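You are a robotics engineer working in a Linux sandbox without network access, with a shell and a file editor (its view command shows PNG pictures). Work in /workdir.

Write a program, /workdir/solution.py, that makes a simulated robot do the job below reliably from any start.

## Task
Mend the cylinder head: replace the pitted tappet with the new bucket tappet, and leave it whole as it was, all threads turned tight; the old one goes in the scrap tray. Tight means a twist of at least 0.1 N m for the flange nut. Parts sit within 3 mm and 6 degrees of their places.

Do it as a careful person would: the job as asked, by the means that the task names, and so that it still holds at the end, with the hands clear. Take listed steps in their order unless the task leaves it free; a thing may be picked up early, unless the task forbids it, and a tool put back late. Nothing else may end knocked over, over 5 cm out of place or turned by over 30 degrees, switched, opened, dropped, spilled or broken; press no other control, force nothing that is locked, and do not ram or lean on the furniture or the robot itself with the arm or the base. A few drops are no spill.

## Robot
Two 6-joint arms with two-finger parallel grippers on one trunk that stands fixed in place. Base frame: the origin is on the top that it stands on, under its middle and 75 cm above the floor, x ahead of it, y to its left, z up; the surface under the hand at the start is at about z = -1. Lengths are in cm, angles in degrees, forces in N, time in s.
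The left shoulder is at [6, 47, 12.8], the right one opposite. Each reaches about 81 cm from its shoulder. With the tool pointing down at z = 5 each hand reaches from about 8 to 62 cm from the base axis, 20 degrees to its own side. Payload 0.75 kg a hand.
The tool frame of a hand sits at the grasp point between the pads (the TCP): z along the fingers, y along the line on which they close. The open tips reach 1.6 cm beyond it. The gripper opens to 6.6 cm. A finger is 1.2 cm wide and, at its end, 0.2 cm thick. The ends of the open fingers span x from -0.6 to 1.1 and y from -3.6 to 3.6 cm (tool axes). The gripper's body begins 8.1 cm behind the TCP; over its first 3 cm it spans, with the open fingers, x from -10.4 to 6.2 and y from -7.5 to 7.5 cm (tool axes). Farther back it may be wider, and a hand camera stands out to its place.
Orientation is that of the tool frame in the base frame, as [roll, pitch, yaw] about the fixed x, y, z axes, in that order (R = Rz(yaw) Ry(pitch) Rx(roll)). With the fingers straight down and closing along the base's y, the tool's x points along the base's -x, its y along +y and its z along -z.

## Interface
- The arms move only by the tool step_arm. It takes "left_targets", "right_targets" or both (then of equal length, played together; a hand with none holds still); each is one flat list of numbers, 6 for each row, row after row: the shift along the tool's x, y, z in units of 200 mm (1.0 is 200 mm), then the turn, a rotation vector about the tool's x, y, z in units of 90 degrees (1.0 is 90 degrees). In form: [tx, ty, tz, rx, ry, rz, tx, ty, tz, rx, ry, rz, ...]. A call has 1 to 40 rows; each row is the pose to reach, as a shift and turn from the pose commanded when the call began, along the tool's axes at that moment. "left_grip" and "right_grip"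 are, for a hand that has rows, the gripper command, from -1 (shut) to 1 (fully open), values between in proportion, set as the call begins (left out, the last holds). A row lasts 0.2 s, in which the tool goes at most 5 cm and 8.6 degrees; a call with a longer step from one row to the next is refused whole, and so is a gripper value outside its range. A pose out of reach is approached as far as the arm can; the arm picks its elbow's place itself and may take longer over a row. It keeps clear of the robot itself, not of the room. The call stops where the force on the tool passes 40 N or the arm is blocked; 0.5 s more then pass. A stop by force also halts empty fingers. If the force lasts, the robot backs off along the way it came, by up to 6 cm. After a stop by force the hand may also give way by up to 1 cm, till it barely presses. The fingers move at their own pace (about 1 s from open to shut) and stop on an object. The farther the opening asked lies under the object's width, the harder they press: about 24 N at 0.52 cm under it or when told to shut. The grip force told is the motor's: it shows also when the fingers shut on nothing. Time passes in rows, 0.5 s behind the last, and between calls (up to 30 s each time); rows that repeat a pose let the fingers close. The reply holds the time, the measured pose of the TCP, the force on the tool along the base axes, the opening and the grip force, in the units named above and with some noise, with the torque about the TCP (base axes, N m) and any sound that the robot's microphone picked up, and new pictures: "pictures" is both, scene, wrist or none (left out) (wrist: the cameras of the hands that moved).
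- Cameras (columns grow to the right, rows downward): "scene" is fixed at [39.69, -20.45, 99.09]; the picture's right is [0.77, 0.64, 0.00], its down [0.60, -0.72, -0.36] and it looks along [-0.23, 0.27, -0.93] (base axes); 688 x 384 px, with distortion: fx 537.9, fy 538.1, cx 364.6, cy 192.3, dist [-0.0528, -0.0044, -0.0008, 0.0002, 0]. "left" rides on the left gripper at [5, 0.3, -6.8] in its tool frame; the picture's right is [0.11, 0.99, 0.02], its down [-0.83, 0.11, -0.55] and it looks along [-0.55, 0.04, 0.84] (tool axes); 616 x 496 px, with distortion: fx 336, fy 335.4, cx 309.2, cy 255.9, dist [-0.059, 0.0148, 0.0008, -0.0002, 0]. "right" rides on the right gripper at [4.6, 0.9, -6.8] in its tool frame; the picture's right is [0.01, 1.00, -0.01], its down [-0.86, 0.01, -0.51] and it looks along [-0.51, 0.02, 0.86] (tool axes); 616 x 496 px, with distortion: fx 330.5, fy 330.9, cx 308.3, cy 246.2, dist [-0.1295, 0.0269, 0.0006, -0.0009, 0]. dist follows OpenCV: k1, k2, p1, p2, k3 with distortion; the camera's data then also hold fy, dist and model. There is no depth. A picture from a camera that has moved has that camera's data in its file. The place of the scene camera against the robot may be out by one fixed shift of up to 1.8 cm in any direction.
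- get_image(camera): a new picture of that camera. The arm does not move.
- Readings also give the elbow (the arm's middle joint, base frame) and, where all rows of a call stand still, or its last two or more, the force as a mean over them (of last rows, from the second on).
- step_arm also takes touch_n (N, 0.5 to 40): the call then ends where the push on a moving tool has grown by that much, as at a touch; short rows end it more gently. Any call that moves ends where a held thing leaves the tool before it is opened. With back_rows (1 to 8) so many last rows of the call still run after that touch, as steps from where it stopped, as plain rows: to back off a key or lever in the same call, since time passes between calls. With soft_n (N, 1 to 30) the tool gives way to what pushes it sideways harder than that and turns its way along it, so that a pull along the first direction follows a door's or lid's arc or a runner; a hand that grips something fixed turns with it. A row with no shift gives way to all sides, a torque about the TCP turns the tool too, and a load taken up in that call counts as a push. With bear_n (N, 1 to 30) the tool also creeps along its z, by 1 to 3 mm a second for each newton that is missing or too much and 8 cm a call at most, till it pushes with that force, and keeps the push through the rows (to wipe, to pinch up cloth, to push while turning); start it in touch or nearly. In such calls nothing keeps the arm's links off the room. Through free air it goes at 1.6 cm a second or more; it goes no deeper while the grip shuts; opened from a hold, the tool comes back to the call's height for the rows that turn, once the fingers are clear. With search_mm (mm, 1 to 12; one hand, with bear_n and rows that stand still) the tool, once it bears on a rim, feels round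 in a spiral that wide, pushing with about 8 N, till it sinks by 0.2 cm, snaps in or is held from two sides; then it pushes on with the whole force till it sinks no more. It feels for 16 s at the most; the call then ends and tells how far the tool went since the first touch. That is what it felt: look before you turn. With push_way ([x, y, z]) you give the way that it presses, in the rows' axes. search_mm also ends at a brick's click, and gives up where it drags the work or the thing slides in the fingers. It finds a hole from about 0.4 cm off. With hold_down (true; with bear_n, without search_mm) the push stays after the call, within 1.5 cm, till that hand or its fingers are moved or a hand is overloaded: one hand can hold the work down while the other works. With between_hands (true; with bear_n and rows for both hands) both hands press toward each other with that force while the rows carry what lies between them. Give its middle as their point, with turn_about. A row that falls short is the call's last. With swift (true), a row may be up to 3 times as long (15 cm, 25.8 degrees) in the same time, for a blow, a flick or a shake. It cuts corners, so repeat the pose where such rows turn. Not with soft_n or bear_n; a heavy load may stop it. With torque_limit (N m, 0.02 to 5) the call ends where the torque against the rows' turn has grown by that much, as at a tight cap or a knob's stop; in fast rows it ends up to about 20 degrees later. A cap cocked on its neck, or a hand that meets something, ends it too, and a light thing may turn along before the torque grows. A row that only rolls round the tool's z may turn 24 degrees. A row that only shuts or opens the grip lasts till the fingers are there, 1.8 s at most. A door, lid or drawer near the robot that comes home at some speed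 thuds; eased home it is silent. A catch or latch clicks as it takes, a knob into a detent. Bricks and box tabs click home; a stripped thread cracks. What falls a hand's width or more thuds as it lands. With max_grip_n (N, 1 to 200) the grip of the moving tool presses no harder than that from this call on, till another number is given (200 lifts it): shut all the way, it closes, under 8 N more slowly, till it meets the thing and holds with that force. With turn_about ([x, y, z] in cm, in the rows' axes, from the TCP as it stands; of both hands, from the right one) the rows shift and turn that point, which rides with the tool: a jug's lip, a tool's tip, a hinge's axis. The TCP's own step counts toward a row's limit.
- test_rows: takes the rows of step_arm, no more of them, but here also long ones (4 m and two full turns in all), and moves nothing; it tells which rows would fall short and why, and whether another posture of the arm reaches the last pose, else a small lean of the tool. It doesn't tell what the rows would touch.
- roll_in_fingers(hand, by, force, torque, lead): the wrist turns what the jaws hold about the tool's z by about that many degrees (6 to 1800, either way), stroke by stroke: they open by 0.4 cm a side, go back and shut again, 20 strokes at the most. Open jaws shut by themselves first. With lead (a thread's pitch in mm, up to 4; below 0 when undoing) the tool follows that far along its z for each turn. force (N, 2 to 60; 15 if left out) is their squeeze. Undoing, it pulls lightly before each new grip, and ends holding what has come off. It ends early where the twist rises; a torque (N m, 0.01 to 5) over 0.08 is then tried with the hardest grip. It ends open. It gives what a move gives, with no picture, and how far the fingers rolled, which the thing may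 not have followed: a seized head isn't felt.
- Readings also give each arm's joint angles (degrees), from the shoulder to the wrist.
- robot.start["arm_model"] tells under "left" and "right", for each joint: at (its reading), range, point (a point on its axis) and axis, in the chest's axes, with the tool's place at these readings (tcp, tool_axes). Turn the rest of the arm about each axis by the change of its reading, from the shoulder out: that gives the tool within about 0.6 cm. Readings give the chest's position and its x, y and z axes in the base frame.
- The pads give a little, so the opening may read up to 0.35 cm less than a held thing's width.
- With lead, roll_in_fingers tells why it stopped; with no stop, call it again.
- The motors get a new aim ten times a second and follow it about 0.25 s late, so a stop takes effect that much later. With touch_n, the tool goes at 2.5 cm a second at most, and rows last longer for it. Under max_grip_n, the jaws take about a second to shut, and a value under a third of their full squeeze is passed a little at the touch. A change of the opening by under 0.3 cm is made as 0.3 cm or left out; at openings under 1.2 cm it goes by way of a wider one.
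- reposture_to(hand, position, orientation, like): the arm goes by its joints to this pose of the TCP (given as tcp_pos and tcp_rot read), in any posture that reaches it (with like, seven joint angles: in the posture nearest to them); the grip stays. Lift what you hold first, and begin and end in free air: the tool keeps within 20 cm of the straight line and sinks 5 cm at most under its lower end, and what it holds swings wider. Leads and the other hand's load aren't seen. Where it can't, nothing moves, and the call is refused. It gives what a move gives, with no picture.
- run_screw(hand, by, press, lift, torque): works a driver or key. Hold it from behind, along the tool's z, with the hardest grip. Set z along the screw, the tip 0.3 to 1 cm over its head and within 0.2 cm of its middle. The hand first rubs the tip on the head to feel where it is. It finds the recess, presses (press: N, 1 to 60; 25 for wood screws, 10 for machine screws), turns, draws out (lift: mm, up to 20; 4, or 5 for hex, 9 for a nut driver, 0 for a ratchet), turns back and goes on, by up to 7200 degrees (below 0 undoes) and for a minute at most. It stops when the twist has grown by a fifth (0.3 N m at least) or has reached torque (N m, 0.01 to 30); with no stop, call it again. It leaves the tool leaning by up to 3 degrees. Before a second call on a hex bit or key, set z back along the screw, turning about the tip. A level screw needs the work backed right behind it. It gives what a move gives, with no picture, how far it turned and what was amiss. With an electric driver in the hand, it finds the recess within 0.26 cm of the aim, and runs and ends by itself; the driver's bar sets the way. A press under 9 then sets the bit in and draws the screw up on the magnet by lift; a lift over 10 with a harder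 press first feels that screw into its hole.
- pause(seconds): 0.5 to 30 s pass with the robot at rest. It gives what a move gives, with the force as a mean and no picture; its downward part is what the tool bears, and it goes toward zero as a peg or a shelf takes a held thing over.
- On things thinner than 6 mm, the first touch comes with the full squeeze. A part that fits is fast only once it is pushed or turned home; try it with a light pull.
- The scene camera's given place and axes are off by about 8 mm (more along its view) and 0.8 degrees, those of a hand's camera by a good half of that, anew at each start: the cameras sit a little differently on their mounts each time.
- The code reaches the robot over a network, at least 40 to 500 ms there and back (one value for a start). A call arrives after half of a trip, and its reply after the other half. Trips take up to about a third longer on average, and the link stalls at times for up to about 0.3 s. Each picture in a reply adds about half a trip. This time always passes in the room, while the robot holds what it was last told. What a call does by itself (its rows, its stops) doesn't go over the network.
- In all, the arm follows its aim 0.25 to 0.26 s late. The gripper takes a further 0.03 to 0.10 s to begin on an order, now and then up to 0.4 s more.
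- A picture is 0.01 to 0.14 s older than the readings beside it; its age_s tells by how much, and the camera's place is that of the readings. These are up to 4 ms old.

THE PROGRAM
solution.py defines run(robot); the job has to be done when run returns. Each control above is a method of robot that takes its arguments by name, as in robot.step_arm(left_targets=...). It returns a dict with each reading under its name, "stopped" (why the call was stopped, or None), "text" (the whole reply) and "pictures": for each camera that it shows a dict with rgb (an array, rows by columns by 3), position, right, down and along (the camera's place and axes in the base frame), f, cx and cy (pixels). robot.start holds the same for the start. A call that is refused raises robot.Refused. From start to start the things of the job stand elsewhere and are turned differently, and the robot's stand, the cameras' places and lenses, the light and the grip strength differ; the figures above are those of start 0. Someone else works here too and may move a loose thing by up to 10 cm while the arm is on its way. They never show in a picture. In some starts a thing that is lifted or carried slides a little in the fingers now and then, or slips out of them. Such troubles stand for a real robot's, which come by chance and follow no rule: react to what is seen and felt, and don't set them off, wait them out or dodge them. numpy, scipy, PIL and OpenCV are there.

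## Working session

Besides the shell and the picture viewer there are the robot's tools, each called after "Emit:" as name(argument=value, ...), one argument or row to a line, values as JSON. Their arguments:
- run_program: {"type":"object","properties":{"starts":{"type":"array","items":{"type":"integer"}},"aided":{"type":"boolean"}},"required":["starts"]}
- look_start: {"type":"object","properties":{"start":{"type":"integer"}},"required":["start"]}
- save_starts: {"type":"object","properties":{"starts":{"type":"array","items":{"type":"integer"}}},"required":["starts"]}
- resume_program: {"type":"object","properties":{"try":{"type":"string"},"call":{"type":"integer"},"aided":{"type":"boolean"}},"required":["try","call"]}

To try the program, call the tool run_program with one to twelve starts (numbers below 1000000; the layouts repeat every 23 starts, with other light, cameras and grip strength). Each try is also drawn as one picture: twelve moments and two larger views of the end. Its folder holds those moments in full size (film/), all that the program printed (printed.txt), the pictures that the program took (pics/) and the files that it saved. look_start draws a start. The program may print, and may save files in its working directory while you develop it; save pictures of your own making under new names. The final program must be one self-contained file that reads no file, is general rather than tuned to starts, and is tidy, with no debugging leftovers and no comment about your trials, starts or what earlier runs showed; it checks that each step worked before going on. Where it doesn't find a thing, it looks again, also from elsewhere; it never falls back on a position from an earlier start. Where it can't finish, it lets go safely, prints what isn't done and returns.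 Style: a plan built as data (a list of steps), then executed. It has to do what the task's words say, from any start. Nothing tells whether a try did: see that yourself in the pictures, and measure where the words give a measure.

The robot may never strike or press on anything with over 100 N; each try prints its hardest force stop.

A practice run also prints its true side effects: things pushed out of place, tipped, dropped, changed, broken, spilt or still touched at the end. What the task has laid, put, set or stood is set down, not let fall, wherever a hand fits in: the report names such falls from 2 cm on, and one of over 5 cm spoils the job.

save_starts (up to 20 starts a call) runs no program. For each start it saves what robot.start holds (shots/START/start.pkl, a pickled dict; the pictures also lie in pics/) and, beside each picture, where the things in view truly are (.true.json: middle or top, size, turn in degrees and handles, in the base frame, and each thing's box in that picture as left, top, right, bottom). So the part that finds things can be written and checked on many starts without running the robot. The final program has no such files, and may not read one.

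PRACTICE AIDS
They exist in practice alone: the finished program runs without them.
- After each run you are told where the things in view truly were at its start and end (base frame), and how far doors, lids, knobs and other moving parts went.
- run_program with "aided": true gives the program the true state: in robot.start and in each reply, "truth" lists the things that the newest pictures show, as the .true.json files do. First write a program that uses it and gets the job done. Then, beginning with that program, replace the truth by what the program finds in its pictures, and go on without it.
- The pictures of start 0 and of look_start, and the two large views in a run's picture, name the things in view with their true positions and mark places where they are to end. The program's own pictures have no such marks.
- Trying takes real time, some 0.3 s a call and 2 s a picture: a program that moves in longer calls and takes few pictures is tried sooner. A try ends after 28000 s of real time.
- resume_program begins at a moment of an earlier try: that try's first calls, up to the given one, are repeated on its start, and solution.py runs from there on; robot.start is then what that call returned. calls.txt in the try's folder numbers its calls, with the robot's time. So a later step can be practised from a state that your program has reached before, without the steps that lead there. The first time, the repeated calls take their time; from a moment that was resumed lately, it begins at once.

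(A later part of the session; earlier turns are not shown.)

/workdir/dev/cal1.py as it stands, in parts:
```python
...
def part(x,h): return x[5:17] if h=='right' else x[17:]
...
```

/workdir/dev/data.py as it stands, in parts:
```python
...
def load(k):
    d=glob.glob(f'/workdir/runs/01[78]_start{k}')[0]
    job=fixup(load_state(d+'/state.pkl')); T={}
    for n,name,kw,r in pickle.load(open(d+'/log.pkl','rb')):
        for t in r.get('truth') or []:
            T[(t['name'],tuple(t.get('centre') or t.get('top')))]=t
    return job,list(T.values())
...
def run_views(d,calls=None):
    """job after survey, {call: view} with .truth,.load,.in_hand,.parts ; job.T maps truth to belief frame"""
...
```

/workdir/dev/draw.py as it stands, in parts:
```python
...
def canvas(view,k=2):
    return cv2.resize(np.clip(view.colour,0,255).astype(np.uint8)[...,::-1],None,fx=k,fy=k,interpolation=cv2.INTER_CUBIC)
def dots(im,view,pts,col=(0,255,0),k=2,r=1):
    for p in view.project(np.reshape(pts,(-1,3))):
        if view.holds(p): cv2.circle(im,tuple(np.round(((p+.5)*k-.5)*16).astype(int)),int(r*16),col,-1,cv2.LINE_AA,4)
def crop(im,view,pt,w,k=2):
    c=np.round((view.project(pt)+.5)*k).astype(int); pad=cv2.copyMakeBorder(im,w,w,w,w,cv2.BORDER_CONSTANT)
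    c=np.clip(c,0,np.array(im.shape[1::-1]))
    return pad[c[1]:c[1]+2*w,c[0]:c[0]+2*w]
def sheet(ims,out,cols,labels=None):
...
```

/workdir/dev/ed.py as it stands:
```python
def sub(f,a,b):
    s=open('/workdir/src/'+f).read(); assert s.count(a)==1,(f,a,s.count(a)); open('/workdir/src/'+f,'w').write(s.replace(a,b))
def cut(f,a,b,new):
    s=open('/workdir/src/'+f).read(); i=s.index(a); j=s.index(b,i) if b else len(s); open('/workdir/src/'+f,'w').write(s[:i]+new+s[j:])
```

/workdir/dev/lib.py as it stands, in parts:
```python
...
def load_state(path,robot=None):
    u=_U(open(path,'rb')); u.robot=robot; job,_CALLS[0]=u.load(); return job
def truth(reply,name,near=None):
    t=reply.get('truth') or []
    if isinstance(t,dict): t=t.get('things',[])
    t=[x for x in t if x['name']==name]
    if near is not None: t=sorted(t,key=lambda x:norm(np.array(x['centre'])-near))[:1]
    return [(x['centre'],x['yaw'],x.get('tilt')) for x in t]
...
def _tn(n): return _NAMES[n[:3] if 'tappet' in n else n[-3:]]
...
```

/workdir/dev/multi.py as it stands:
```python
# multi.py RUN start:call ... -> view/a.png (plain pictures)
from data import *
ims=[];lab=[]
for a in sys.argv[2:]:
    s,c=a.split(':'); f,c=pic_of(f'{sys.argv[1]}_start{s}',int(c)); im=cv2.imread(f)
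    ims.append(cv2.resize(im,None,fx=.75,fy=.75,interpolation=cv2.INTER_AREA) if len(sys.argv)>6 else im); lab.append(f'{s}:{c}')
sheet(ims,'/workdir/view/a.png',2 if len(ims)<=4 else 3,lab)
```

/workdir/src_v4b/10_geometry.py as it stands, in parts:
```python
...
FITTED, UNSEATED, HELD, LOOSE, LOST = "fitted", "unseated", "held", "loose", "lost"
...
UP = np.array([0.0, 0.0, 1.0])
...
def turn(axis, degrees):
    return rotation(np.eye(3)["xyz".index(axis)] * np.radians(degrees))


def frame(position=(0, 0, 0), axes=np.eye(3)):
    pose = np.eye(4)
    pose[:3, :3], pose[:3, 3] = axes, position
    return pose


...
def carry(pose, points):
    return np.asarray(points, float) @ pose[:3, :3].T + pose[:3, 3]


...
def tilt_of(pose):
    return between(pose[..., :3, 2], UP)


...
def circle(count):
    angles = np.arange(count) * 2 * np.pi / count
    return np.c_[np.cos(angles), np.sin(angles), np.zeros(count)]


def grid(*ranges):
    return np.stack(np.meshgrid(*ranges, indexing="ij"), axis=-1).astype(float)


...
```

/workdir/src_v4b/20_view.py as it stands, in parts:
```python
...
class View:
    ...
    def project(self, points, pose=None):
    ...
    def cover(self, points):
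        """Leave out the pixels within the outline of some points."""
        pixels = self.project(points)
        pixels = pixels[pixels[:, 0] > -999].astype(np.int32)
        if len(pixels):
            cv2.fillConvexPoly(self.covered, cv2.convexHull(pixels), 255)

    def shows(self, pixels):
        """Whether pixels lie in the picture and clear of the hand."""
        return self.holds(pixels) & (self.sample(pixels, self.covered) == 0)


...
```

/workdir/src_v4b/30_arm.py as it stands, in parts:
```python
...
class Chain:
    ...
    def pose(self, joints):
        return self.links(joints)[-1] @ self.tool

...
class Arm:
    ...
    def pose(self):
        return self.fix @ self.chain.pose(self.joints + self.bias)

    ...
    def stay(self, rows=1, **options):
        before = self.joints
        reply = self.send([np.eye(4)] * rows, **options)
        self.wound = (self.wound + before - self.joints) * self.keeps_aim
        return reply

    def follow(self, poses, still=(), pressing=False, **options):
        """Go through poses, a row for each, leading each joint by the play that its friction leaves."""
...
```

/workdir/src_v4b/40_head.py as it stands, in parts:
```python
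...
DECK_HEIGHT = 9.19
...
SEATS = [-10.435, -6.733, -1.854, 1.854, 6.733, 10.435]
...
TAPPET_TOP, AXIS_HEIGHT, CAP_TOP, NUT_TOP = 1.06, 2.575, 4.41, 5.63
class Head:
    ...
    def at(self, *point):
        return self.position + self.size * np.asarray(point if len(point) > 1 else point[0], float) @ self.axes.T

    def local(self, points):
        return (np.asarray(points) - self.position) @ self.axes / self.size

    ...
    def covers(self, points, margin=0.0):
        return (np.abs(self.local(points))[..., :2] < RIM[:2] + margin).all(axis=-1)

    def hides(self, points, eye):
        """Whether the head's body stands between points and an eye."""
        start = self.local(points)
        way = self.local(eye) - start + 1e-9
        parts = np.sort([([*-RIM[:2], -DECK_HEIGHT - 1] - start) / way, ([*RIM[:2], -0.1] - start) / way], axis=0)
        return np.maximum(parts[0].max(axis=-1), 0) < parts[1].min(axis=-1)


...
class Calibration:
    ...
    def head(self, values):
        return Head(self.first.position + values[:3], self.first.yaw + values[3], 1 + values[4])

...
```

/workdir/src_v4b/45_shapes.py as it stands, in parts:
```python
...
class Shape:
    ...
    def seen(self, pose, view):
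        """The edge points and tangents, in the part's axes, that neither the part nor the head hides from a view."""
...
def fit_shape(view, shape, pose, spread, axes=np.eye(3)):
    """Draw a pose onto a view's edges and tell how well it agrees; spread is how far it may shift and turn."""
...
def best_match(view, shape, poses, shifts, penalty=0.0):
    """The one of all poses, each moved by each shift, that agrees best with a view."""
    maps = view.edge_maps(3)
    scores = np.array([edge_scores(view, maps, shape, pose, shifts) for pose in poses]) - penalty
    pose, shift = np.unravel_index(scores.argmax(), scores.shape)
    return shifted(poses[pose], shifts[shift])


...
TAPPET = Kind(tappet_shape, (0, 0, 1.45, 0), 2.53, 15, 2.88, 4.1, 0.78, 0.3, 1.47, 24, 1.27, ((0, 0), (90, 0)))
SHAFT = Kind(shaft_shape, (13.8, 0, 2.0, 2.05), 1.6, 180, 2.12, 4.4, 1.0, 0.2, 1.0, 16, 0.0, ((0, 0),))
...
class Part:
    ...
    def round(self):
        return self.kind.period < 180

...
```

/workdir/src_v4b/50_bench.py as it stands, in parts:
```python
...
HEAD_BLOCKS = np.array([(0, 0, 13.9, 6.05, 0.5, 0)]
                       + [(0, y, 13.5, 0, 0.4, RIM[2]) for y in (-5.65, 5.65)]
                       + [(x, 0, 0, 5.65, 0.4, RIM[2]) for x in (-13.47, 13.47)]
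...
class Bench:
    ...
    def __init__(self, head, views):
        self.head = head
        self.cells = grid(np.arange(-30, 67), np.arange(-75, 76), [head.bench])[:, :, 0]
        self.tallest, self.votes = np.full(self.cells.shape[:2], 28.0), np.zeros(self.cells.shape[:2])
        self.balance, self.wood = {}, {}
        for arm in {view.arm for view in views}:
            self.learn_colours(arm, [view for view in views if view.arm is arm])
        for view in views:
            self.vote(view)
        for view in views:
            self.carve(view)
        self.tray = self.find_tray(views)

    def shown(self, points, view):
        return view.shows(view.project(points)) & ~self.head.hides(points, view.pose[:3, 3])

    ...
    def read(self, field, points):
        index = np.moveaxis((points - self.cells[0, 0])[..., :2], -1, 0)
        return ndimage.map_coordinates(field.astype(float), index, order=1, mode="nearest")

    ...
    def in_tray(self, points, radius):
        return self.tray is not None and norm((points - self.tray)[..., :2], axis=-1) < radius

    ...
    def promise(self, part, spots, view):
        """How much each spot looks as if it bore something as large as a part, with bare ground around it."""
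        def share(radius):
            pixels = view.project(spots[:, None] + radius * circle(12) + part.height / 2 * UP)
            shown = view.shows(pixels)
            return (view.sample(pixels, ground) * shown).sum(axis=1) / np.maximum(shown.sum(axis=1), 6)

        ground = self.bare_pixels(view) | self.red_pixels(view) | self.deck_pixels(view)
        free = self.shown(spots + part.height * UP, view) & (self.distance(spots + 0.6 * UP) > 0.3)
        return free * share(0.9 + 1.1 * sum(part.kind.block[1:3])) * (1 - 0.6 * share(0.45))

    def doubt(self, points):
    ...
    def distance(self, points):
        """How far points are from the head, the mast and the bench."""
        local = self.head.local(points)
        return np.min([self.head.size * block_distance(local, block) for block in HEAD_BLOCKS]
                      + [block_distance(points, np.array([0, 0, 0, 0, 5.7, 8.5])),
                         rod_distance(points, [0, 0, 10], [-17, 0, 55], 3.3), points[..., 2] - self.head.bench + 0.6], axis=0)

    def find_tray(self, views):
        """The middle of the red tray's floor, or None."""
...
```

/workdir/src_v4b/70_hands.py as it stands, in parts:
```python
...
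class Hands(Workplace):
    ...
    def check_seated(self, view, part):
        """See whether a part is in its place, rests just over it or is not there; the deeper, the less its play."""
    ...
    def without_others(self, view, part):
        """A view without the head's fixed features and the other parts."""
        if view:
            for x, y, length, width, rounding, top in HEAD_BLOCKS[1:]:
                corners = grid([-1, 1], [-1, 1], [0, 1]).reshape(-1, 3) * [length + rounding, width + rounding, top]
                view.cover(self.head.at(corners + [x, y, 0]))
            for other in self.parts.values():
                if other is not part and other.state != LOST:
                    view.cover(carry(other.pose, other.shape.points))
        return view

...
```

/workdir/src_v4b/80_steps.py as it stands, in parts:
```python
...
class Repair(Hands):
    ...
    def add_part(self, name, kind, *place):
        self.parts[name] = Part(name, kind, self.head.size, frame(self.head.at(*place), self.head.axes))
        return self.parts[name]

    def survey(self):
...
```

```bash
cd /workdir/dev && grep -n "verdict\|TROUBLE\|GAVE\|DROPP" ../runs/027_start46/trace.txt | cut -c1-210 | head -40; cat draw.py; cat maps.py
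```

```text
11:[32]   verdict new tappet at [29.95  6.37  0.11] tilt 0.0 ERR [ 0.19  0.09 -0.09]  ttilt 0 scores [(0, 58, 0.77), (90, -18, 0.29), (90, -31, 0.23)]
160:[277] DROPPING first bearing cap [-4.16  0.05 10.13]
161:[279] TROUBLE the first bearing cap slipped out of the fingers
203:[315] DROPPING camshaft [ 0.09 -0.01 12.27]
204:[317] TROUBLE the camshaft slipped out of the fingers
212:[321]   verdict camshaft at [26.87 -6.8   0.63] tilt 4.9 ERR [-0.05 -0.27 -0.22] -1 ttilt 124 scores [(5, 36, 0.44), (5, 96, 0.5)]
250:[352] DROPPING new tappet [ 12.51 -16.44   0.08]
251:[354] TROUBLE the new tappet slipped out of the fingers
258:[357]   verdict new tappet at [29.85 11.5   0.22] tilt 90.0 ERR [0.1  0.08 0.05]  ttilt 90 scores [(0, -13, 0.32), (90, 30, 0.56), (90, 30, 0.55)]
271:[375]   verdict new tappet at [22.38 15.59  0.03] tilt 0.0 ERR [0.02 0.18 0.07]  ttilt 0 scores [(0, 69, 0.82), (90, -27, 0.24), (90, -30, 0.24)]
312:[423] TROUBLE the first bearing cap is no longer where it was
317:[425]   verdict first bearing cap home [ -7.36  -5.26 -12.54] tilt 90.0 ERR [ 18.56 -13.39  -8.04] -180 ttilt 0 scores [(0, 11, 0.49), (0, -14, 0.32), (90, -3, 0.38), (90, 27, 0.66), (180, 7, 0.46), (180, -
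319:[425] TROUBLE the first bearing cap lies out of reach
329:[429]   verdict first bearing cap at [ 25.16 -32.73  -0.39] tilt 90.0 ERR [-8.02 25.88  3.55] -20 ttilt 0 scores [(0, 1, 0.41), (0, -41, 0.2), (90, 1, 0.42), (90, 16, 0.5), (180, -15, 0.34), (180, -51, 0.19
338:[439] DROPPING first bearing cap [-29.47 -12.39  -2.79]
339:[441] TROUBLE the first bearing cap slipped out of the fingers
346:[444]   verdict first bearing cap at [ 25.58 -33.42  -0.42] tilt 90.0 ERR [-8.47 26.27  3.7 ] -18 ttilt 0 scores [(0, -1, 0.4), (0, 16, 0.47), (90, 19, 0.49), (90, 48, 0.59), (180, -35, 0.24), (180, -3, 0.3
374:[475]   verdict first bearing cap at [ 29.85 -28.6   -0.41] tilt 90.0 ERR [-14.64 -27.37   6.55] 160 ttilt 0 scores [(0, -25, 0.31), (0, 9, 0.44), (90, 23, 0.5), (90, 4, 0.42), (180, -23, 0.3), (180, -2, 0.
378:[476] TROUBLE the first bearing cap is no longer where it was
387:[479]   verdict first bearing cap at [ 29.81 -28.56  -0.4 ] tilt 90.0 ERR [-14.69 -27.28   6.63] 160 ttilt 0 scores [(0, -11, 0.34), (0, -2, 0.4), (90, -3, 0.41), (90, 13, 0.49), (180, -21, 0.3), (180, -12,
391:[481]   verdict first bearing cap at [ 29.88 -28.55  -0.46] tilt 90.0 ERR [-14.51 -27.5    6.47] 160 ttilt 0 scores [(0, 0, 0.4), (0, 5, 0.42), (90, 6, 0.43), (90, 31, 0.52), (180, -26, 0.29), (180, -15, 0.
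395:[482] TROUBLE the first bearing cap is no longer where it was
404:[485]   verdict first bearing cap at [ 29.8  -28.6   -0.34] tilt 90.0 ERR [-14.39 -27.43   6.6 ] 160 ttilt 0 scores [(0, -27, 0.27), (0, -3, 0.39), (90, -7, 0.39), (90, 6, 0.46), (180, -39, 0.2), (180, -10,
408:[487]   verdict first bearing cap at [ 29.81 -28.57  -0.41] tilt 90.0 ERR [-14.65 -27.32   6.55] 160 ttilt 0 scores [(0, 0, 0.4), (0, 0, 0.4), (90, 0, 0.4), (90, 22, 0.49), (180, -23, 0.29), (180, -11, 0.35
415:[490]   verdict first bearing cap at [ 29.88 -28.63  -0.42] tilt 90.0 ERR [-14.64 -27.46   6.35] 160 ttilt 0 scores [(0, -2, 0.39), (0, 10, 0.46), (90, 7, 0.45), (90, 28, 0.55), (180, -21, 0.31), (180, -6, 
419:[491] TROUBLE the first bearing cap is no longer where it was
420:[491] GAVE UP put the first bearing cap back the first bearing cap is no longer where it was
426:[493] TROUBLE the second bearing cap is no longer where it was
435:[496]   verdict second bearing cap at [  6.13 -31.32  -0.24] tilt 0.0 ERR [-0.02 -0.1  -0.06] 0 ttilt 0 scores [(0, 53, 0.6), (0, 112, 0.84), (90, 54, 0.63), (90, 43, 0.58), (180, 25, 0.51), (180, 71, 0.72)
484:[542] TROUBLE the camshaft is no longer where it was
494:[546]   verdict camshaft at [ -2.42 -28.97   0.58] tilt 6.6 ERR [-0.   -0.05 -0.19] 0 ttilt 124 scores [(6, 52, 0.46), (7, 53, 0.46)]
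499:[549]   verdict camshaft at [ -2.45 -28.96   0.54] tilt 7.0 ERR [-0.01 -0.06 -0.15] 0 ttilt 124 scores [(7, 63, 0.47), (2, 60, 0.46)]
505:[552]   verdict camshaft at [ -2.38 -28.97   0.63] tilt 4.8 ERR [ 0.01 -0.03 -0.26] 0 ttilt 124 scores [(5, 25, 0.43), (5, 78, 0.48)]
513:[557]   verdict camshaft at [ -2.42 -28.97   0.59] tilt 1.6 ERR [-0.   -0.04 -0.21] 0 ttilt 124 scores [(2, 53, 0.46), (5, 52, 0.46)]
522:[561]   verdict camshaft at [ -2.42 -28.96   0.59] tilt 4.1 ERR [-0.   -0.06 -0.2 ] 0 ttilt 124 scores [(4, 52, 0.46), (7, 52, 0.46)]
530:[565]   verdict camshaft at [ -2.38 -28.96   0.63] tilt 5.3 ERR [ 0.02 -0.04 -0.25] 0 ttilt 124 scores [(5, 35, 0.44), (5, 84, 0.49)]
545:[571] TROUBLE the right hand does not get where it should
552:[576]   verdict camshaft at [ -2.38 -28.99   0.63] tilt 11.9 ERR [ 0.01 -0.01 -0.25] 0 ttilt 124 scores [(7, 5, 0.41), (12, 36, 0.44)]
559:[580]   verdict camshaft at [ -2.43 -28.97   0.58] tilt 6.6 ERR [-0.01 -0.05 -0.19] 0 ttilt 124 scores [(6, 59, 0.46), (7, 63, 0.47)]
565:[583]   verdict camshaft at [ -2.38 -28.96   0.63] tilt 5.9 ERR [ 0.02 -0.04 -0.25] 0 ttilt 124 scores [(7, 13, 0.41), (6, 60, 0.46)]
import sys; sys.path.insert(0,'/workdir/dev')
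from lib import *
import lib
def canvas(view,k=2):
    return cv2.resize(np.clip(view.colour,0,255).astype(np.uint8)[...,::-1],None,fx=k,fy=k,interpolation=cv2.INTER_CUBIC)
def dots(im,view,pts,col=(0,255,0),k=2,r=1):
    for p in view.project(np.reshape(pts,(-1,3))):
        if view.holds(p): cv2.circle(im,tuple(np.round(((p+.5)*k-.5)*16).astype(int)),int(r*16),col,-1,cv2.LINE_AA,4)
def crop(im,view,pt,w,k=2):
    c=np.round((view.project(pt)+.5)*k).astype(int); pad=cv2.copyMakeBorder(im,w,w,w,w,cv2.BORDER_CONSTANT)
    c=np.clip(c,0,np.array(im.shape[1::-1]))
    return pad[c[1]:c[1]+2*w,c[0]:c[0]+2*w]
def sheet(ims,out,cols,labels=None):
    h=max(i.shape[0] for i in ims);w=max(i.shape[1] for i in ims);rows=-(-len(ims)//cols)
    S=np.zeros((rows*h,cols*w,3),np.uint8)
    for n,i in enumerate(ims):
        if i.ndim==2: i=cv2.cvtColor(i,cv2.COLOR_GRAY2BGR)
        y,x=n//cols*h,n%cols*w; S[y:y+i.shape[0],x:x+i.shape[1]]=i
        if labels: 
            cv2.putText(S,str(labels[n]),(x+3,y+13),0,.42,(0,0,0),3); cv2.putText(S,str(labels[n]),(x+3,y+13),0,.42,(0,255,255),1)
    cv2.imwrite(out,S)
from data import *
ims=[];lab=[]
for d in sys.argv[1:]:
    job=load_state(f'/workdir/runs/{d}/survey.pkl'); b=job.bench
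    V=pickle.load(open(f'/workdir/runs/{d}/views.pkl','rb')); parts=next((v[-1] for v in V if v[-1]['camshaft'][1]==LOOSE),V[-1][-1])
    h=b.doubt(b.cells); im=np.dstack([255-h*7]*3).astype(np.uint8); im[b.bare]=(140,210,240); im[b.distance(b.cells+UP)<0]=(120,120,200)
    S=4; im=cv2.resize(im,None,fx=S,fy=S,interpolation=cv2.INTER_NEAREST)
    for n,(p,s) in parts.items():
        kind=NUT if 'nut' in n else CAP if 'cap' in n else SHAFT if 'shaft' in n else TAPPET
        for q in carry(p,kind.form(1).points): cv2.circle(im,(int((q[1]+65.5)*S),int((q[0]+30.5)*S)),1,(200,0,0),-1)
    ims.append(np.ascontiguousarray(im[::-1,::-1])); lab.append(d)
sheet(ims,'/workdir/view/a.png',3,lab)
```

```bash
cd /workdir/dev && cat > occ.py <<'EOF'
from data import *
ims=[];lab=[]
ds=sorted(glob.glob('/workdir/runs/02[56]_start*'))
for d in ds:
    job=load_state(d+'/survey.pkl'); b=job.bench
    V=pickle.load(open(d+'/views.pkl','rb')); p=next(v[-1]['new tappet'][0] for v in V if v[-1].get('new tappet',(0,0))[1]==LOOSE)
    occ=ndimage.binary_erosion(b.votes<0,np.ones((5,5))); occ=ndimage.binary_dilation(occ,np.ones((3,3)))
    im=np.full(occ.shape+(3,),90,np.uint8); im[b.votes>0]=(140,210,240); im[b.votes<0]=(180,180,180); im[occ]=(60,60,200)
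    S=3; im=cv2.resize(im,None,fx=S,fy=S,interpolation=cv2.INTER_NEAREST); q=p[:3,3]
    cv2.circle(im,(int((q[1]+75.5)*S),int((q[0]+30.5)*S)),5,(200,0,0),1)
    print(d[-2:],round(b.read(occ,q[None])[0],2),end='; ')
    ims.append(np.ascontiguousarray(im[::-1,::-1])); lab.append(d[-2:])
sheet(ims[:9],'/workdir/view/a.png',3,lab)
EOF
python3 occ.py
```

```text
23 0.0; 24 0.0; 25 0.0; 26 0.0; 27 0.0; 28 0.0; 29 0.0; 30 0.0; 31 0.0; 32 0.0; 33 0.0; 34 0.0; 32 0.0; 35 0.0; 36 0.0; 37 0.0; 38 0.0; 39 0.0; 40 0.0; 41 0.0; 42 0.0; 43 0.0; 44 0.0; 45 0.0; 
```

View /workdir/view/a.png

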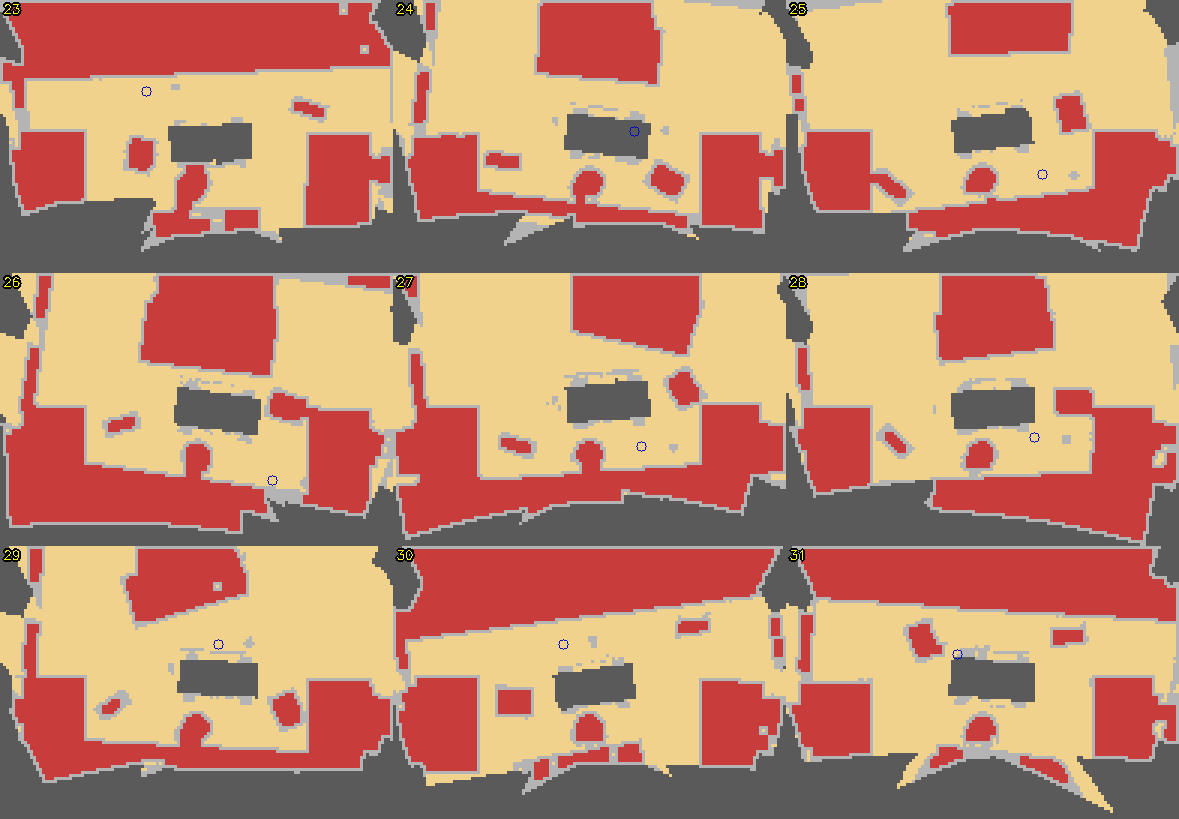

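```bash
cd /workdir/dev && cat > e1.py <<'EOF'
from ed import *
# 6
sub('30_arm.py','''        self.wound = (self.wound + before - self.joints) * self.keeps_aim
        return reply

    def follow''','''        self.wound = (self.wound + before - self.joints) * (self.keeps_aim and "bear_n" not in options)
        return reply

    def follow''')
# 2
sub('50_bench.py','''                       + [(0, y, 13.5''','''                       + [(x, y, 1.65, 1.4, 0, 2 - DECK_HEIGHT) for x in (-9.75, 9.75) for y in (-7.35, 7.35)]
                       + [(0, y, 13.5''')
sub('50_bench.py','''        self.tray = self.find_tray(views)
''','''        self.occupied = ndimage.binary_dilation(ndimage.binary_erosion(self.votes < 0, np.ones((5, 5))), np.ones((3, 3)))
        self.tray = self.find_tray(views)
''')
sub('50_bench.py','''        free = self.shown(spots + part.height * UP, view) & (self.distance(spots + 0.6 * UP) > 0.3)
''','''        free = self.shown(spots + part.height * UP, view) & (self.distance(spots + 0.6 * UP) > 0.3)
        free &= (self.read(self.occupied, spots) < 0.5) | self.in_tray(spots, 7) | self.head.covers(spots)
''')
cut('70_hands.py','''                corners = grid([-1, 1], [-1, 1], [0, 1])''','''            for other in self.parts.values():
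                if other is not part''','''                corners = grid([-1, 1], [-1, 1], [top, -DECK_HEIGHT * (top < 0)]).reshape(-1, 3)
                corners = self.head.at(corners * [length + rounding, width + rounding, 1] + [x, y, 0])
                view.cover(corners[~self.head.hides(corners, view.pose[:3, 3])])
''')
EOF
python3 e1.py; cd ..; sh dev/build.sh; cd dev; python3 multi.py 027 53:407 47:561 54:418 56:700 48:370 46:321
```

```text
(no output)
```

View /workdir/view/a.png

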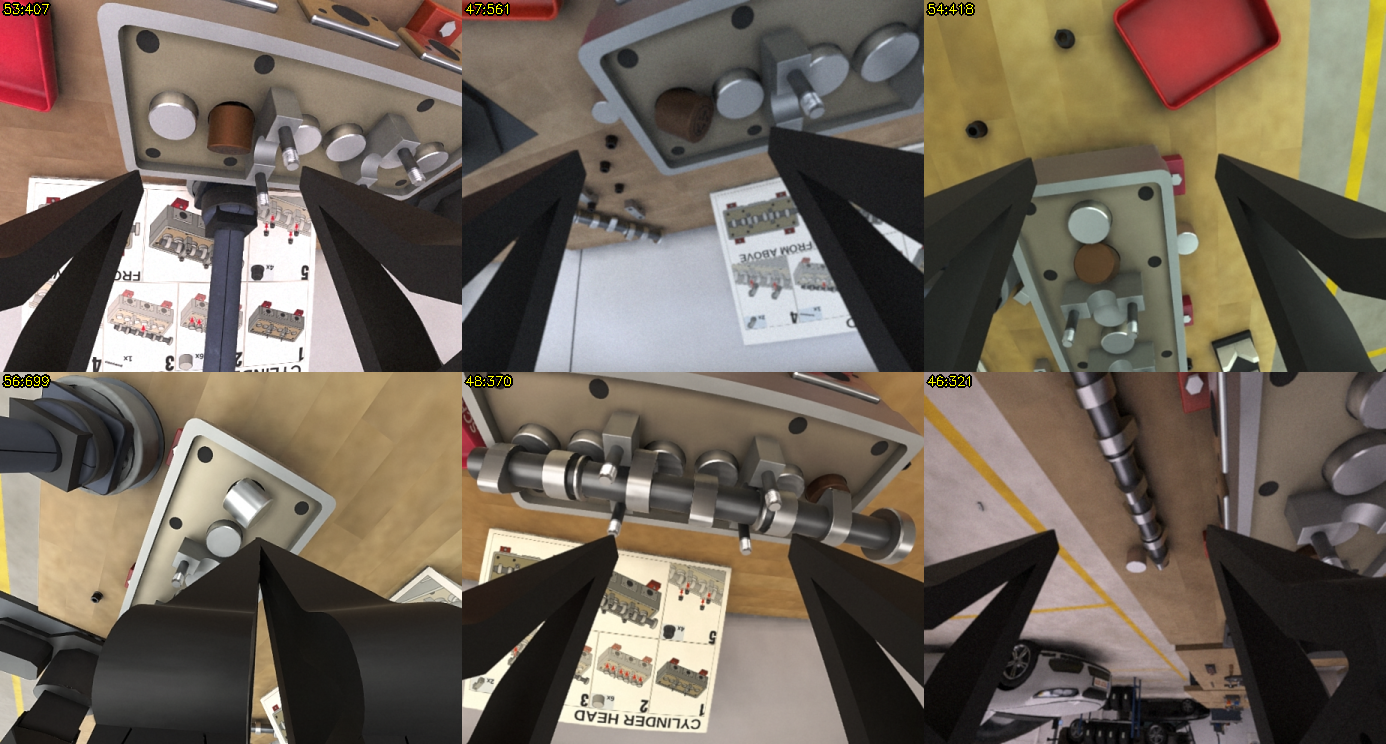

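```bash
cd /workdir/dev && cat > lodg.py <<'EOF'
from data import *
import time
def lodged(job,view,part):
    if part.kind is SHAFT:
        turns=[turn("x",s) for s in range(0,360,20)]; shifts=grid(np.arange(-3,3.01,.2),[0],np.arange(0,1.21,.2))
    else:
        turns=[turn("z",y)@turn("y",t) for t in range(20,91,14) for y in range(0,360,20)]; s=np.arange(-.4,.41,.2); shifts=grid(s,s,[.9,1.1,1.3])
    w=carry(part.home,part.waist)
    pose=best_match(view,part.shape,[frame(w,job.head.axes@a)@frame(-part.waist) for a in turns],shifts.reshape(-1,3)@job.head.axes.T)
    return fit_shape(view,part.shape,pose,[.15,.15,.15,10,10,10])
ims=[];lab=[]
for st,rng,name in((53,(405,440),'pitted tappet'),(47,(559,580),'pitted tappet'),(54,(416,440),'pitted tappet'),(56,(698,720),'new tappet'),(48,(368,400),'camshaft')):
    job,V=run_views(f'027_start{st}',lambda c,l,p:rng[0]<=c<=rng[1]); h=job.head; n=0
    for c,v in V.items():
        v.head=h; t=truth(v.reply,lib._tn(name))
        t=[x for x in t if name!='new tappet' or x[2]>10]
        if not t: continue
        L=h.local(carry(job.T,t[0][0]))
        if not v.shows(v.project(h.at(L))): continue
        part=job.parts['camshaft'] if name=='camshaft' else job.add_part(name,TAPPET,min(SEATS,key=lambda s:abs(s-L[0])),0,TAPPET_TOP)
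        t0=time.time(); pose,score=lodged(job,v,part); lib.trace_part=lambda *a:print('   seated score',round(a[-1],2),end=' ')
        job.check_seated(v,part)
        cc=carry(pose,np.array([-1.585,0,.17])*part.size if part.kind is SHAFT else part.waist)
        print(part.state,st,c,'true',L,t[0][2],'err',h.local(cc)-L,'tilt',round(tilt_of(pose)),'score',round(score,2),'dist',round(norm(v.pose[:3,3]-cc)),round(time.time()-t0,1))
        n+=1
        if n<=3:
            im=canvas(v); dots(im,v,carry(pose,part.shape.seen(pose,v)[0])); ims.append(crop(im,v,cc,130)); lab.append(f'{st}:{c}')
sheet(ims,'/workdir/view/a.png',5,lab)
EOF
python3 lodg.py
```

```text
   seated score 0.31 lost 53 407 true [6.74 0.35 0.78] 31 err [ 0.01 -0.12  0.04] tilt 30 score 0.72 dist 15 0.2
   seated score 0.62 unseated 53 408 true [6.74 0.35 0.78] 31 err [-0.01 -0.03 -0.08] tilt 30 score 0.84 dist 28 0.2
   seated score 0.6 unseated 53 409 true [6.74 0.35 0.78] 31 err [-0.03 -0.04  0.11] tilt 32 score 0.8 dist 15 0.2
   seated score 0.31 lost 53 410 true [6.74 0.35 0.78] 31 err [ 0.26 -0.03  0.19] tilt 31 score 0.75 dist 15 0.2
   seated score 0.42 lost 53 411 true [6.74 0.35 0.78] 31 err [ 0.14 -0.4   0.53] tilt 32 score 0.69 dist 21 0.2
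   seated score 0.56 unseated 53 412 true [6.74 0.35 0.78] 31 err [-0.02 -0.5   0.11] tilt 25 score 0.6 dist 18 0.2
   seated score 0.56 unseated 53 413 true [6.74 0.35 0.78] 31 err [-0.15 -0.09  0.01] tilt 32 score 0.78 dist 19 0.2
   seated score 0.26 lost 53 420 true [6.74 0.35 0.78] 31 err [ 0.1  -0.18  0.24] tilt 31 score 0.77 dist 21 0.2
   seated score 0.58 unseated 53 421 true [6.74 0.35 0.78] 31 err [-0.09 -0.19  0.33] tilt 32 score 0.86 dist 16 0.2
   seated score 0.3 lost 53 422 true [6.74 0.35 0.78] 31 err [ 0.01 -1.24  0.71] tilt 93 score 0.47 dist 17 0.2
   seated score 0.34 lost 53 423 true [6.74 0.35 0.78] 31 err [-0.16 -0.55  0.19] tilt 28 score 0.54 dist 16 0.2
   seated score 0.53 unseated 53 424 true [6.74 0.35 0.78] 31 err [-0.11 -0.12  0.04] tilt 29 score 0.68 dist 18 0.2
   seated score 0.31 lost 53 425 true [6.74 0.35 0.78] 31 err [ 0.26 -0.13  0.11] tilt 30 score 0.79 dist 21 0.2
   seated score 0.55 unseated 53 426 true [6.74 0.35 0.78] 31 err [ 0.02 -0.08  0.17] tilt 31 score 0.82 dist 15 0.2
   seated score 0.29 lost 53 427 true [6.74 0.35 0.78] 31 err [ 0.23 -0.03  0.16] tilt 31 score 0.79 dist 15 0.2
   seated score 0.42 lost 53 429 true [6.74 0.35 0.78] 31 err [-0.56  0.12 -0.08] tilt 32 score 0.6 dist 30 0.2
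   seated score 0.61 fitted 53 435 true [6.74 0.35 0.78] 31 err [-0.02 -0.15  0.62] tilt 32 score 0.8 dist 27 0.2
   seated score 0.49 unseated 53 437 true [6.74 0.35 0.78] 31 err [-0.16  0.25  0.16] tilt 26 score 0.56 dist 18 0.2
   seated score 0.3 lost 47 561 true [10.21  0.04  0.92] 51 err [-0.09 -0.05 -0.1 ] tilt 51 score 0.63 dist 15 0.2
   seated score 0.61 unseated 47 562 true [10.21  0.04  0.92] 51 err [-0.07  0.01 -0.29] tilt 53 score 0.73 dist 27 0.2
   seated score 0.54 unseated 47 563 true [10.21  0.04  0.92] 51 err [-0.05 -0.   -0.22] tilt 51 score 0.81 dist 16 0.2
   seated score 0.31 lost 47 564 true [10.21  0.04  0.92] 51 err [ 0.08 -0.04 -0.01] tilt 54 score 0.54 dist 15 0.2
   seated score 0.58 unseated 47 565 true [10.21  0.04  0.92] 51 err [ 0.14 -0.09 -0.24] tilt 21 score 0.48 dist 15 0.2
   seated score 0.34 lost 47 566 true [10.21  0.04  0.92] 51 err [ 0.15 -0.07  0.08] tilt 55 score 0.51 dist 15 0.2
   seated score 0.34 lost 47 567 true [10.21  0.04  0.92] 51 err [-0.01  0.12  0.02] tilt 50 score 0.67 dist 20 0.2
   seated score 0.38 lost 47 568 true [10.21  0.04  0.92] 51 err [ 0.01  0.49 -0.03] tilt 51 score 0.58 dist 15 0.2
   seated score 0.19 lost 47 569 true [10.21  0.04  0.92] 51 err [-0.13 -0.1  -0.08] tilt 51 score 0.63 dist 16 0.2
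   seated score 0.24 lost 47 570 true [10.21  0.04  0.92] 51 err [0.28 0.21 0.04] tilt 30 score 0.45 dist 15 0.2
   seated score 0.56 unseated 47 571 true [10.21  0.04  0.92] 51 err [-0.07  0.02 -0.12] tilt 52 score 0.74 dist 29 0.2
   seated score 0.53 unseated 47 572 true [10.21  0.04  0.92] 51 err [-0.05  0.01 -0.09] tilt 50 score 0.78 dist 15 0.2
   seated score 0.32 lost 47 573 true [10.21  0.04  0.92] 51 err [ 0.51 -0.35  0.51] tilt 89 score 0.49 dist 15 0.2
   seated score 0.47 unseated 47 580 true [10.21  0.04  0.92] 51 err [-0.23  0.57  0.26] tilt 10 score 0.43 dist 33 0.2
   seated score 0.21 lost 54 418 true [7.08 0.03 0.89] 137 err [ 0.16  0.25 -0.22] tilt 30 score 0.72 dist 22 0.2
   seated score 0.26 lost 54 419 true [7.08 0.03 0.89] 137 err [-0.2  -0.01 -0.07] tilt 46 score 0.49 dist 18 0.2
   seated score 0.44 lost 54 420 true [7.08 0.03 0.89] 137 err [0.02 0.01 0.11] tilt 43 score 0.78 dist 15 0.2
   seated score 0.39 lost 54 421 true [7.08 0.03 0.89] 137 err [ 0.22  0.1  -0.12] tilt 32 score 0.71 dist 16 0.2
   seated score 0.15 lost 54 422 true [7.08 0.03 0.89] 137 err [ 0.02 -0.15  0.12] tilt 45 score 0.6 dist 28 0.2
   seated score 0.27 lost 54 427 true [7.08 0.03 0.89] 137 err [ 0.09  0.07 -0.02] tilt 48 score 0.53 dist 18 0.2
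   seated score 0.45 lost 54 428 true [7.08 0.03 0.89] 137 err [-0.32 -0.31  0.06] tilt 41 score 0.71 dist 26 0.2
   seated score 0.48 unseated 54 431 true [7.08 0.03 0.89] 137 err [ 0.01 -0.01  0.09] tilt 41 score 0.74 dist 26 0.2
   seated score 0.43 lost 54 435 true [7.08 0.03 0.89] 137 err [-0.04 -0.01  0.09] tilt 40 score 0.73 dist 14 0.2
   seated score 0.23 lost 54 436 true [7.08 0.03 0.89] 137 err [ 0.01 -0.01 -0.01] tilt 42 score 0.73 dist 22 0.2
   seated score 0.48 unseated 56 704 true [-10.42   0.12   0.91] 117 err [0.22 0.19 0.36] tilt 62 score 0.71 dist 22 0.2
   seated score 0.36 lost 56 716 true [-10.42   0.12   0.91] 117 err [0.1  0.07 0.16] tilt 65 score 0.76 dist 29 0.2
   seated score 0.33 lost 48 370 true [-0.57  0.18  3.09] 114 err [-0.04  0.02 -0.07] tilt 115 score 0.65 dist 15 0.4
   seated score 0.48 unseated 48 374 true [-0.57  0.18  3.09] 114 err [-0.05 -0.   -0.06] tilt 113 score 0.66 dist 23 0.3
   seated score 0.47 unseated 48 376 true [-0.57  0.18  3.09] 114 err [-0.05 -0.15 -0.17] tilt 116 score 0.69 dist 21 0.3
   seated score 0.48 unseated 48 379 true [-0.57  0.18  3.09] 114 err [ 0.06 -0.07 -0.05] tilt 116 score 0.55 dist 19 0.3
   seated score 0.52 unseated 48 381 true [-0.57  0.18  3.09] 114 err [-0.04 -0.01 -0.11] tilt 116 score 0.67 dist 18 0.3
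   seated score 0.58 unseated 48 382 true [-0.57  0.18  3.09] 114 err [-0.05  0.04  0.01] tilt 104 score 0.61 dist 27 0.3
   seated score 0.15 lost 48 384 true [-0.57  0.18  3.09] 114 err [-0.06  0.05 -0.1 ] tilt 98 score 0.29 dist 29 0.3
   seated score 0.32 lost 48 394 true [-0.57  0.18  3.09] 114 err [-0.04  0.01 -0.05] tilt 116 score 0.62 dist 14 0.4
   seated score 0.55 unseated 48 395 true [-0.57  0.18  3.09] 114 err [-0.05  0.02 -0.04] tilt 112 score 0.65 dist 25 0.3
   seated score 0.48 unseated 48 396 true [-0.57  0.18  3.09] 114 err [-0.06  0.02 -0.04] tilt 108 score 0.63 dist 23 0.3
   seated score 0.37 lost 48 397 true [-0.57  0.18  3.09] 114 err [0.05 0.01 0.03] tilt 113 score 0.63 dist 25 0.3
   seated score 0.53 unseated 48 399 true [-0.57  0.18  3.09] 114 err [-0.05 -0.   -0.08] tilt 114 score 0.63 dist 23 0.3
```

View /workdir/view/a.png

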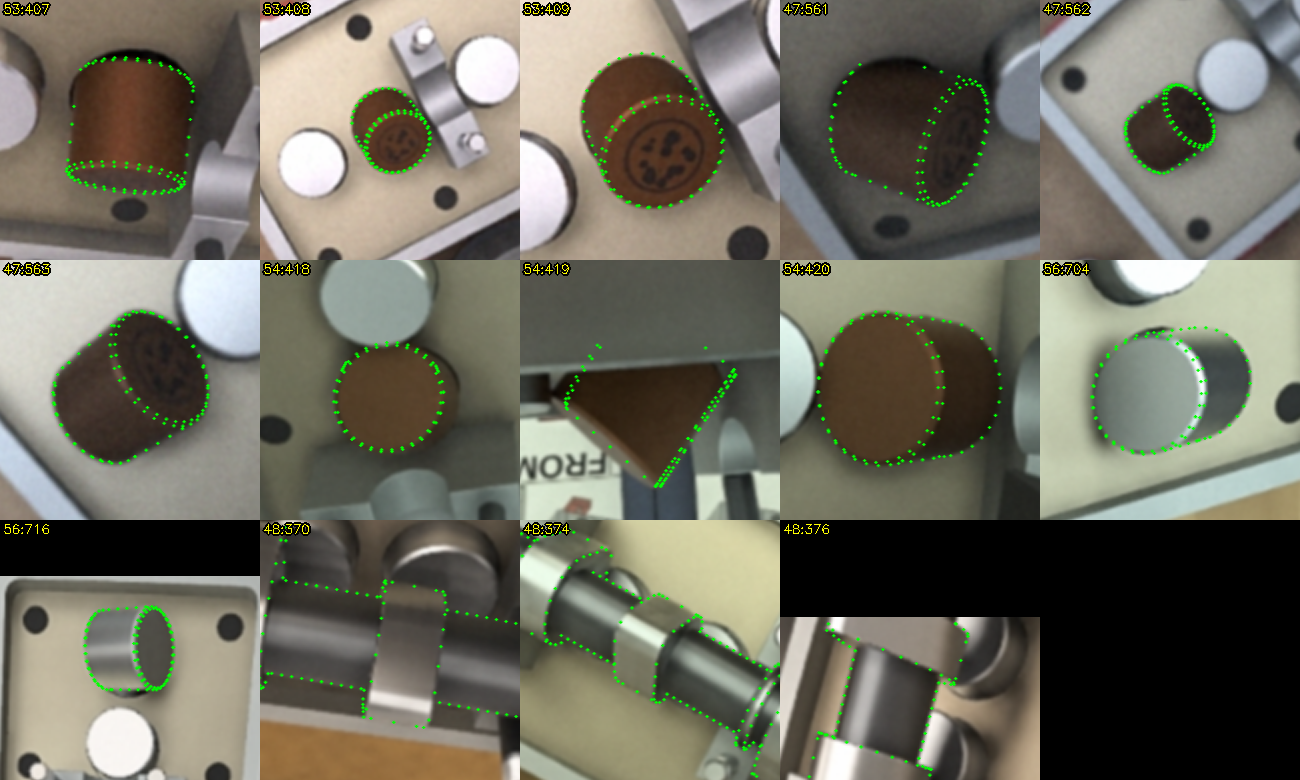

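```bash
cd /workdir/dev && python3 drops.py 027 | grep -i "cap\|FAIL" | cut -c1-150; cat seatset.py
```

```text
46 279 first cap rest (-4.2, -0.1, 7.5, 'tilt', 0, 'yaw', 1) ok 0 14
46 441 first cap rest None FAIL ap is no longer where it was 3 50
47 149 second nut rest None FAIL the second nut was not found 5 215
47 560 pitted tappet rest (10.2, 0.0, 0.9, 'tilt', 51, 'yaw', -11) FAIL et is no longer where it was 5 68
48 329 first cap rest None ok 0 17
48 369 camshaft rest (-0.6, 0.2, 3.1, 'tilt', 114, 'yaw', 0) FAIL e the camshaft was not found 5 130
49 252 first cap rest (-4.4, -0.0, 7.3, 'tilt', 0, 'yaw', 1) ok 0 14
49 274 second cap rest (4.2, -0.1, 7.4, 'tilt', 1, 'yaw', 0) ok 0 12
49 422 second cap rest (31.3, 21.5, -8.4, 'tilt', 0, 'yaw', 5) ok 0 26
49 537 first cap rest (33.8, 17.2, -8.4, 'tilt', 90, 'yaw', -28) ok 0 34
49 579 second cap rest (9.8, -15.2, -8.4, 'tilt', 0, 'yaw', -88) ok 1 52
49 589 second cap rest (8.3, -10.3, -8.4, 'tilt', 90, 'yaw', -72) ok 0 42
50 268 first cap rest (1.7, 2.7, 3.0, 'tilt', 119, 'yaw', -106) FAIL earing cap lies out of reach 5 100
51 76 first nut rest None FAIL does not get where it should 5 199
51 526 second cap rest (11.4, 11.6, -8.4, 'tilt', 180, 'yaw', -102) ok 0 47
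51 676 first cap rest (-20.0, -11.1, -8.4, 'tilt', 0, 'yaw', 10) ok 0 20
51 728 first cap rest None ok 0 13
51 750 second cap rest (11.5, 11.9, -8.4, 'tilt', 90, 'yaw', -134) ok 0 17
51 853 first cap rest None ok 0 21
53 346 first cap rest (-16.6, 9.9, -8.3, 'tilt', 0, 'yaw', 147) ok 0 4
53 360 second cap rest (4.2, -0.1, 7.9, 'tilt', 1, 'yaw', 1) ok 0 13
53 547 new tappet rest (9.0, 2.5, 1.5, 'tilt', 90, 'yaw', 37) FAIL an a row can; nothing moved) 4 175
53 752 camshaft rest (-26.1, 6.0, -7.4, 'tilt', 7, 'yaw', 90) FAIL t slipped out of the fingers 0 0
54 288 second cap rest (5.1, -0.0, 5.4, 'tilt', 61, 'yaw', -1) FAIL ap is no longer where it was 5 85
54 417 pitted tappet rest (7.1, 0.0, 0.9, 'tilt', 137, 'yaw', 33) FAIL  pitted tappet was not found 5 234
54 664 new tappet rest None FAIL the new tappet was not found 5 204
55 326 second cap rest (4.3, 0.0, 7.4, 'tilt', 0, 'yaw', 0) ok 0 12
55 373 new tappet rest (33.0, -5.6, -7.8, 'tilt', 90, 'yaw', 114) FAIL does not get where it should 5 87
55 539 first cap rest None ok 0 14
55 561 second cap rest (37.6, 20.3, -2.9, 'tilt', 1, 'yaw', 0) ok 0 12
55 656 first cap rest (30.3, 24.3, -8.4, 'tilt', 0, 'yaw', -1) ok 0 23
55 686 second cap rest (37.8, 20.5, -6.2, 'tilt', 0, 'yaw', 0) ok 0 22
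56 145 second nut rest (18.0, -12.3, -8.6, 'tilt', 0, 'yaw', 89) FAIL the second nut was not found 5 255
56 445 third nut rest (7.6, 2.3, 0.7, 'tilt', 0, 'yaw', 20) FAIL  third nut lies out of reach 5 107
56 608 first cap rest None ok 0 13
56 699 new tappet rest (-10.4, 0.1, 0.9, 'tilt', 117, 'yaw', 141) FAIL et is no longer where it was 5 59
# benchmark of check_seated on logged views: (kind, present?, view angle) -> state/score
from data import *
rows=[]
for d in sorted(glob.glob('/workdir/runs/026_start*'))+sorted(glob.glob('/workdir/runs/025_start*'))[:6]:
    d=d.split('/')[-1]; tr=open(f'/workdir/runs/{d}/trace.txt').read().split('\n')
    at=lambda s:[int(l[1:l.index(']')]) for l in tr if 'STEP' in l and s in l][0]
    a,b=at('take the first bearing cap'),at('screw the first nut') if any('screw the first' in l for l in tr) else 500
    job,V=run_views(d,lambda c,load,parts:a<=c<=b); h=job.head; out=[]
    for c,v in V.items():
        if not h.covers(v.tool[:3,3],4): continue
        v.head=h
        if v.load:
            kind=NUT if 'nut' in v.load else CAP if 'cap' in v.load else SHAFT if 'shaft' in v.load else TAPPET
            v.cover(carry(v.tool@v.in_hand,kind.form(h.size).points))
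        items=[]
        for n,(p,s) in v.parts.items():
            if 'tappet' in n: continue
            if s==FITTED or s==LOOSE and not h.covers(p[:3,3]): items.append((job.parts[n],s==FITTED))
        if 'pitted tappet' in v.parts and v.parts['camshaft'][1]==LOOSE:
            if v.parts['pitted tappet'][1]==FITTED: seat=h.local(v.parts['pitted tappet'][0][:3,3])[0]
            for x in SEATS:
                p=Part('t',TAPPET,h.size,frame(h.at(x,0,TAPPET_TOP),h.axes))
                if abs(x-seat)>1: items.append((p,True))
                elif v.parts['pitted tappet'][1]!=FITTED and v.parts['new tappet'][1] in(LOOSE,HELD) and v.tool[2,3]>h.position[2]+5: items.append((p,False))
        for p,there in items:
            px=v.project(carry(p.home,p.shape.points)); w=v.pose[:3,3]-p.home[:3,3]
            if v.shows(px).mean()<(.6 if p.kind is SHAFT else .85) or not 11<norm(w)<22: continue
            out.append((d,c,p,there,v,between(unit(w),UP),abs(unit(w)@h.axes[:,1])))
    rng=np.random.default_rng(0); keep=[]
    for k in(NUT,CAP,TAPPET,SHAFT):
        for t in(0,1):
            L=[o for o in out if o[2].kind is k and o[3]==t]; keep+=[L[i] for i in rng.permutation(len(L))[:4]]
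    for o in keep:
        got=[]; lib.trace_part=lambda tag,j,v,p,pose,*m:got.append((h.axes.T@(pose-p.home)[:3,3],m[1]))
        o[2].state=LOST; job.check_seated(o[4],o[2])
        rows.append((o[2].kind.form.__name__[:3],o[3],round(o[5]),round(o[6],1),o[2].state,round(got[0][1],2),got[0][0],o[0],o[1]))
pickle.dump(rows,open('/tmp/seatrows.pkl','wb'))
from collections import Counter
for k in('nut','cap','tap','sha'):
    for t in(True,False):
        R=[r for r in rows if r[0]==k and r[1]==t]
        if R: print(k,t,len(R),Counter(r[4] for r in R),np.percentile([r[5] for r in R],[0,10,50,90,100]))
for r in sorted(rows,key=lambda r:r[:3]):
    if (r[4]!=FITTED) if r[1] else (r[4]!=LOST or r[0]=='tap'): print(*r)
```

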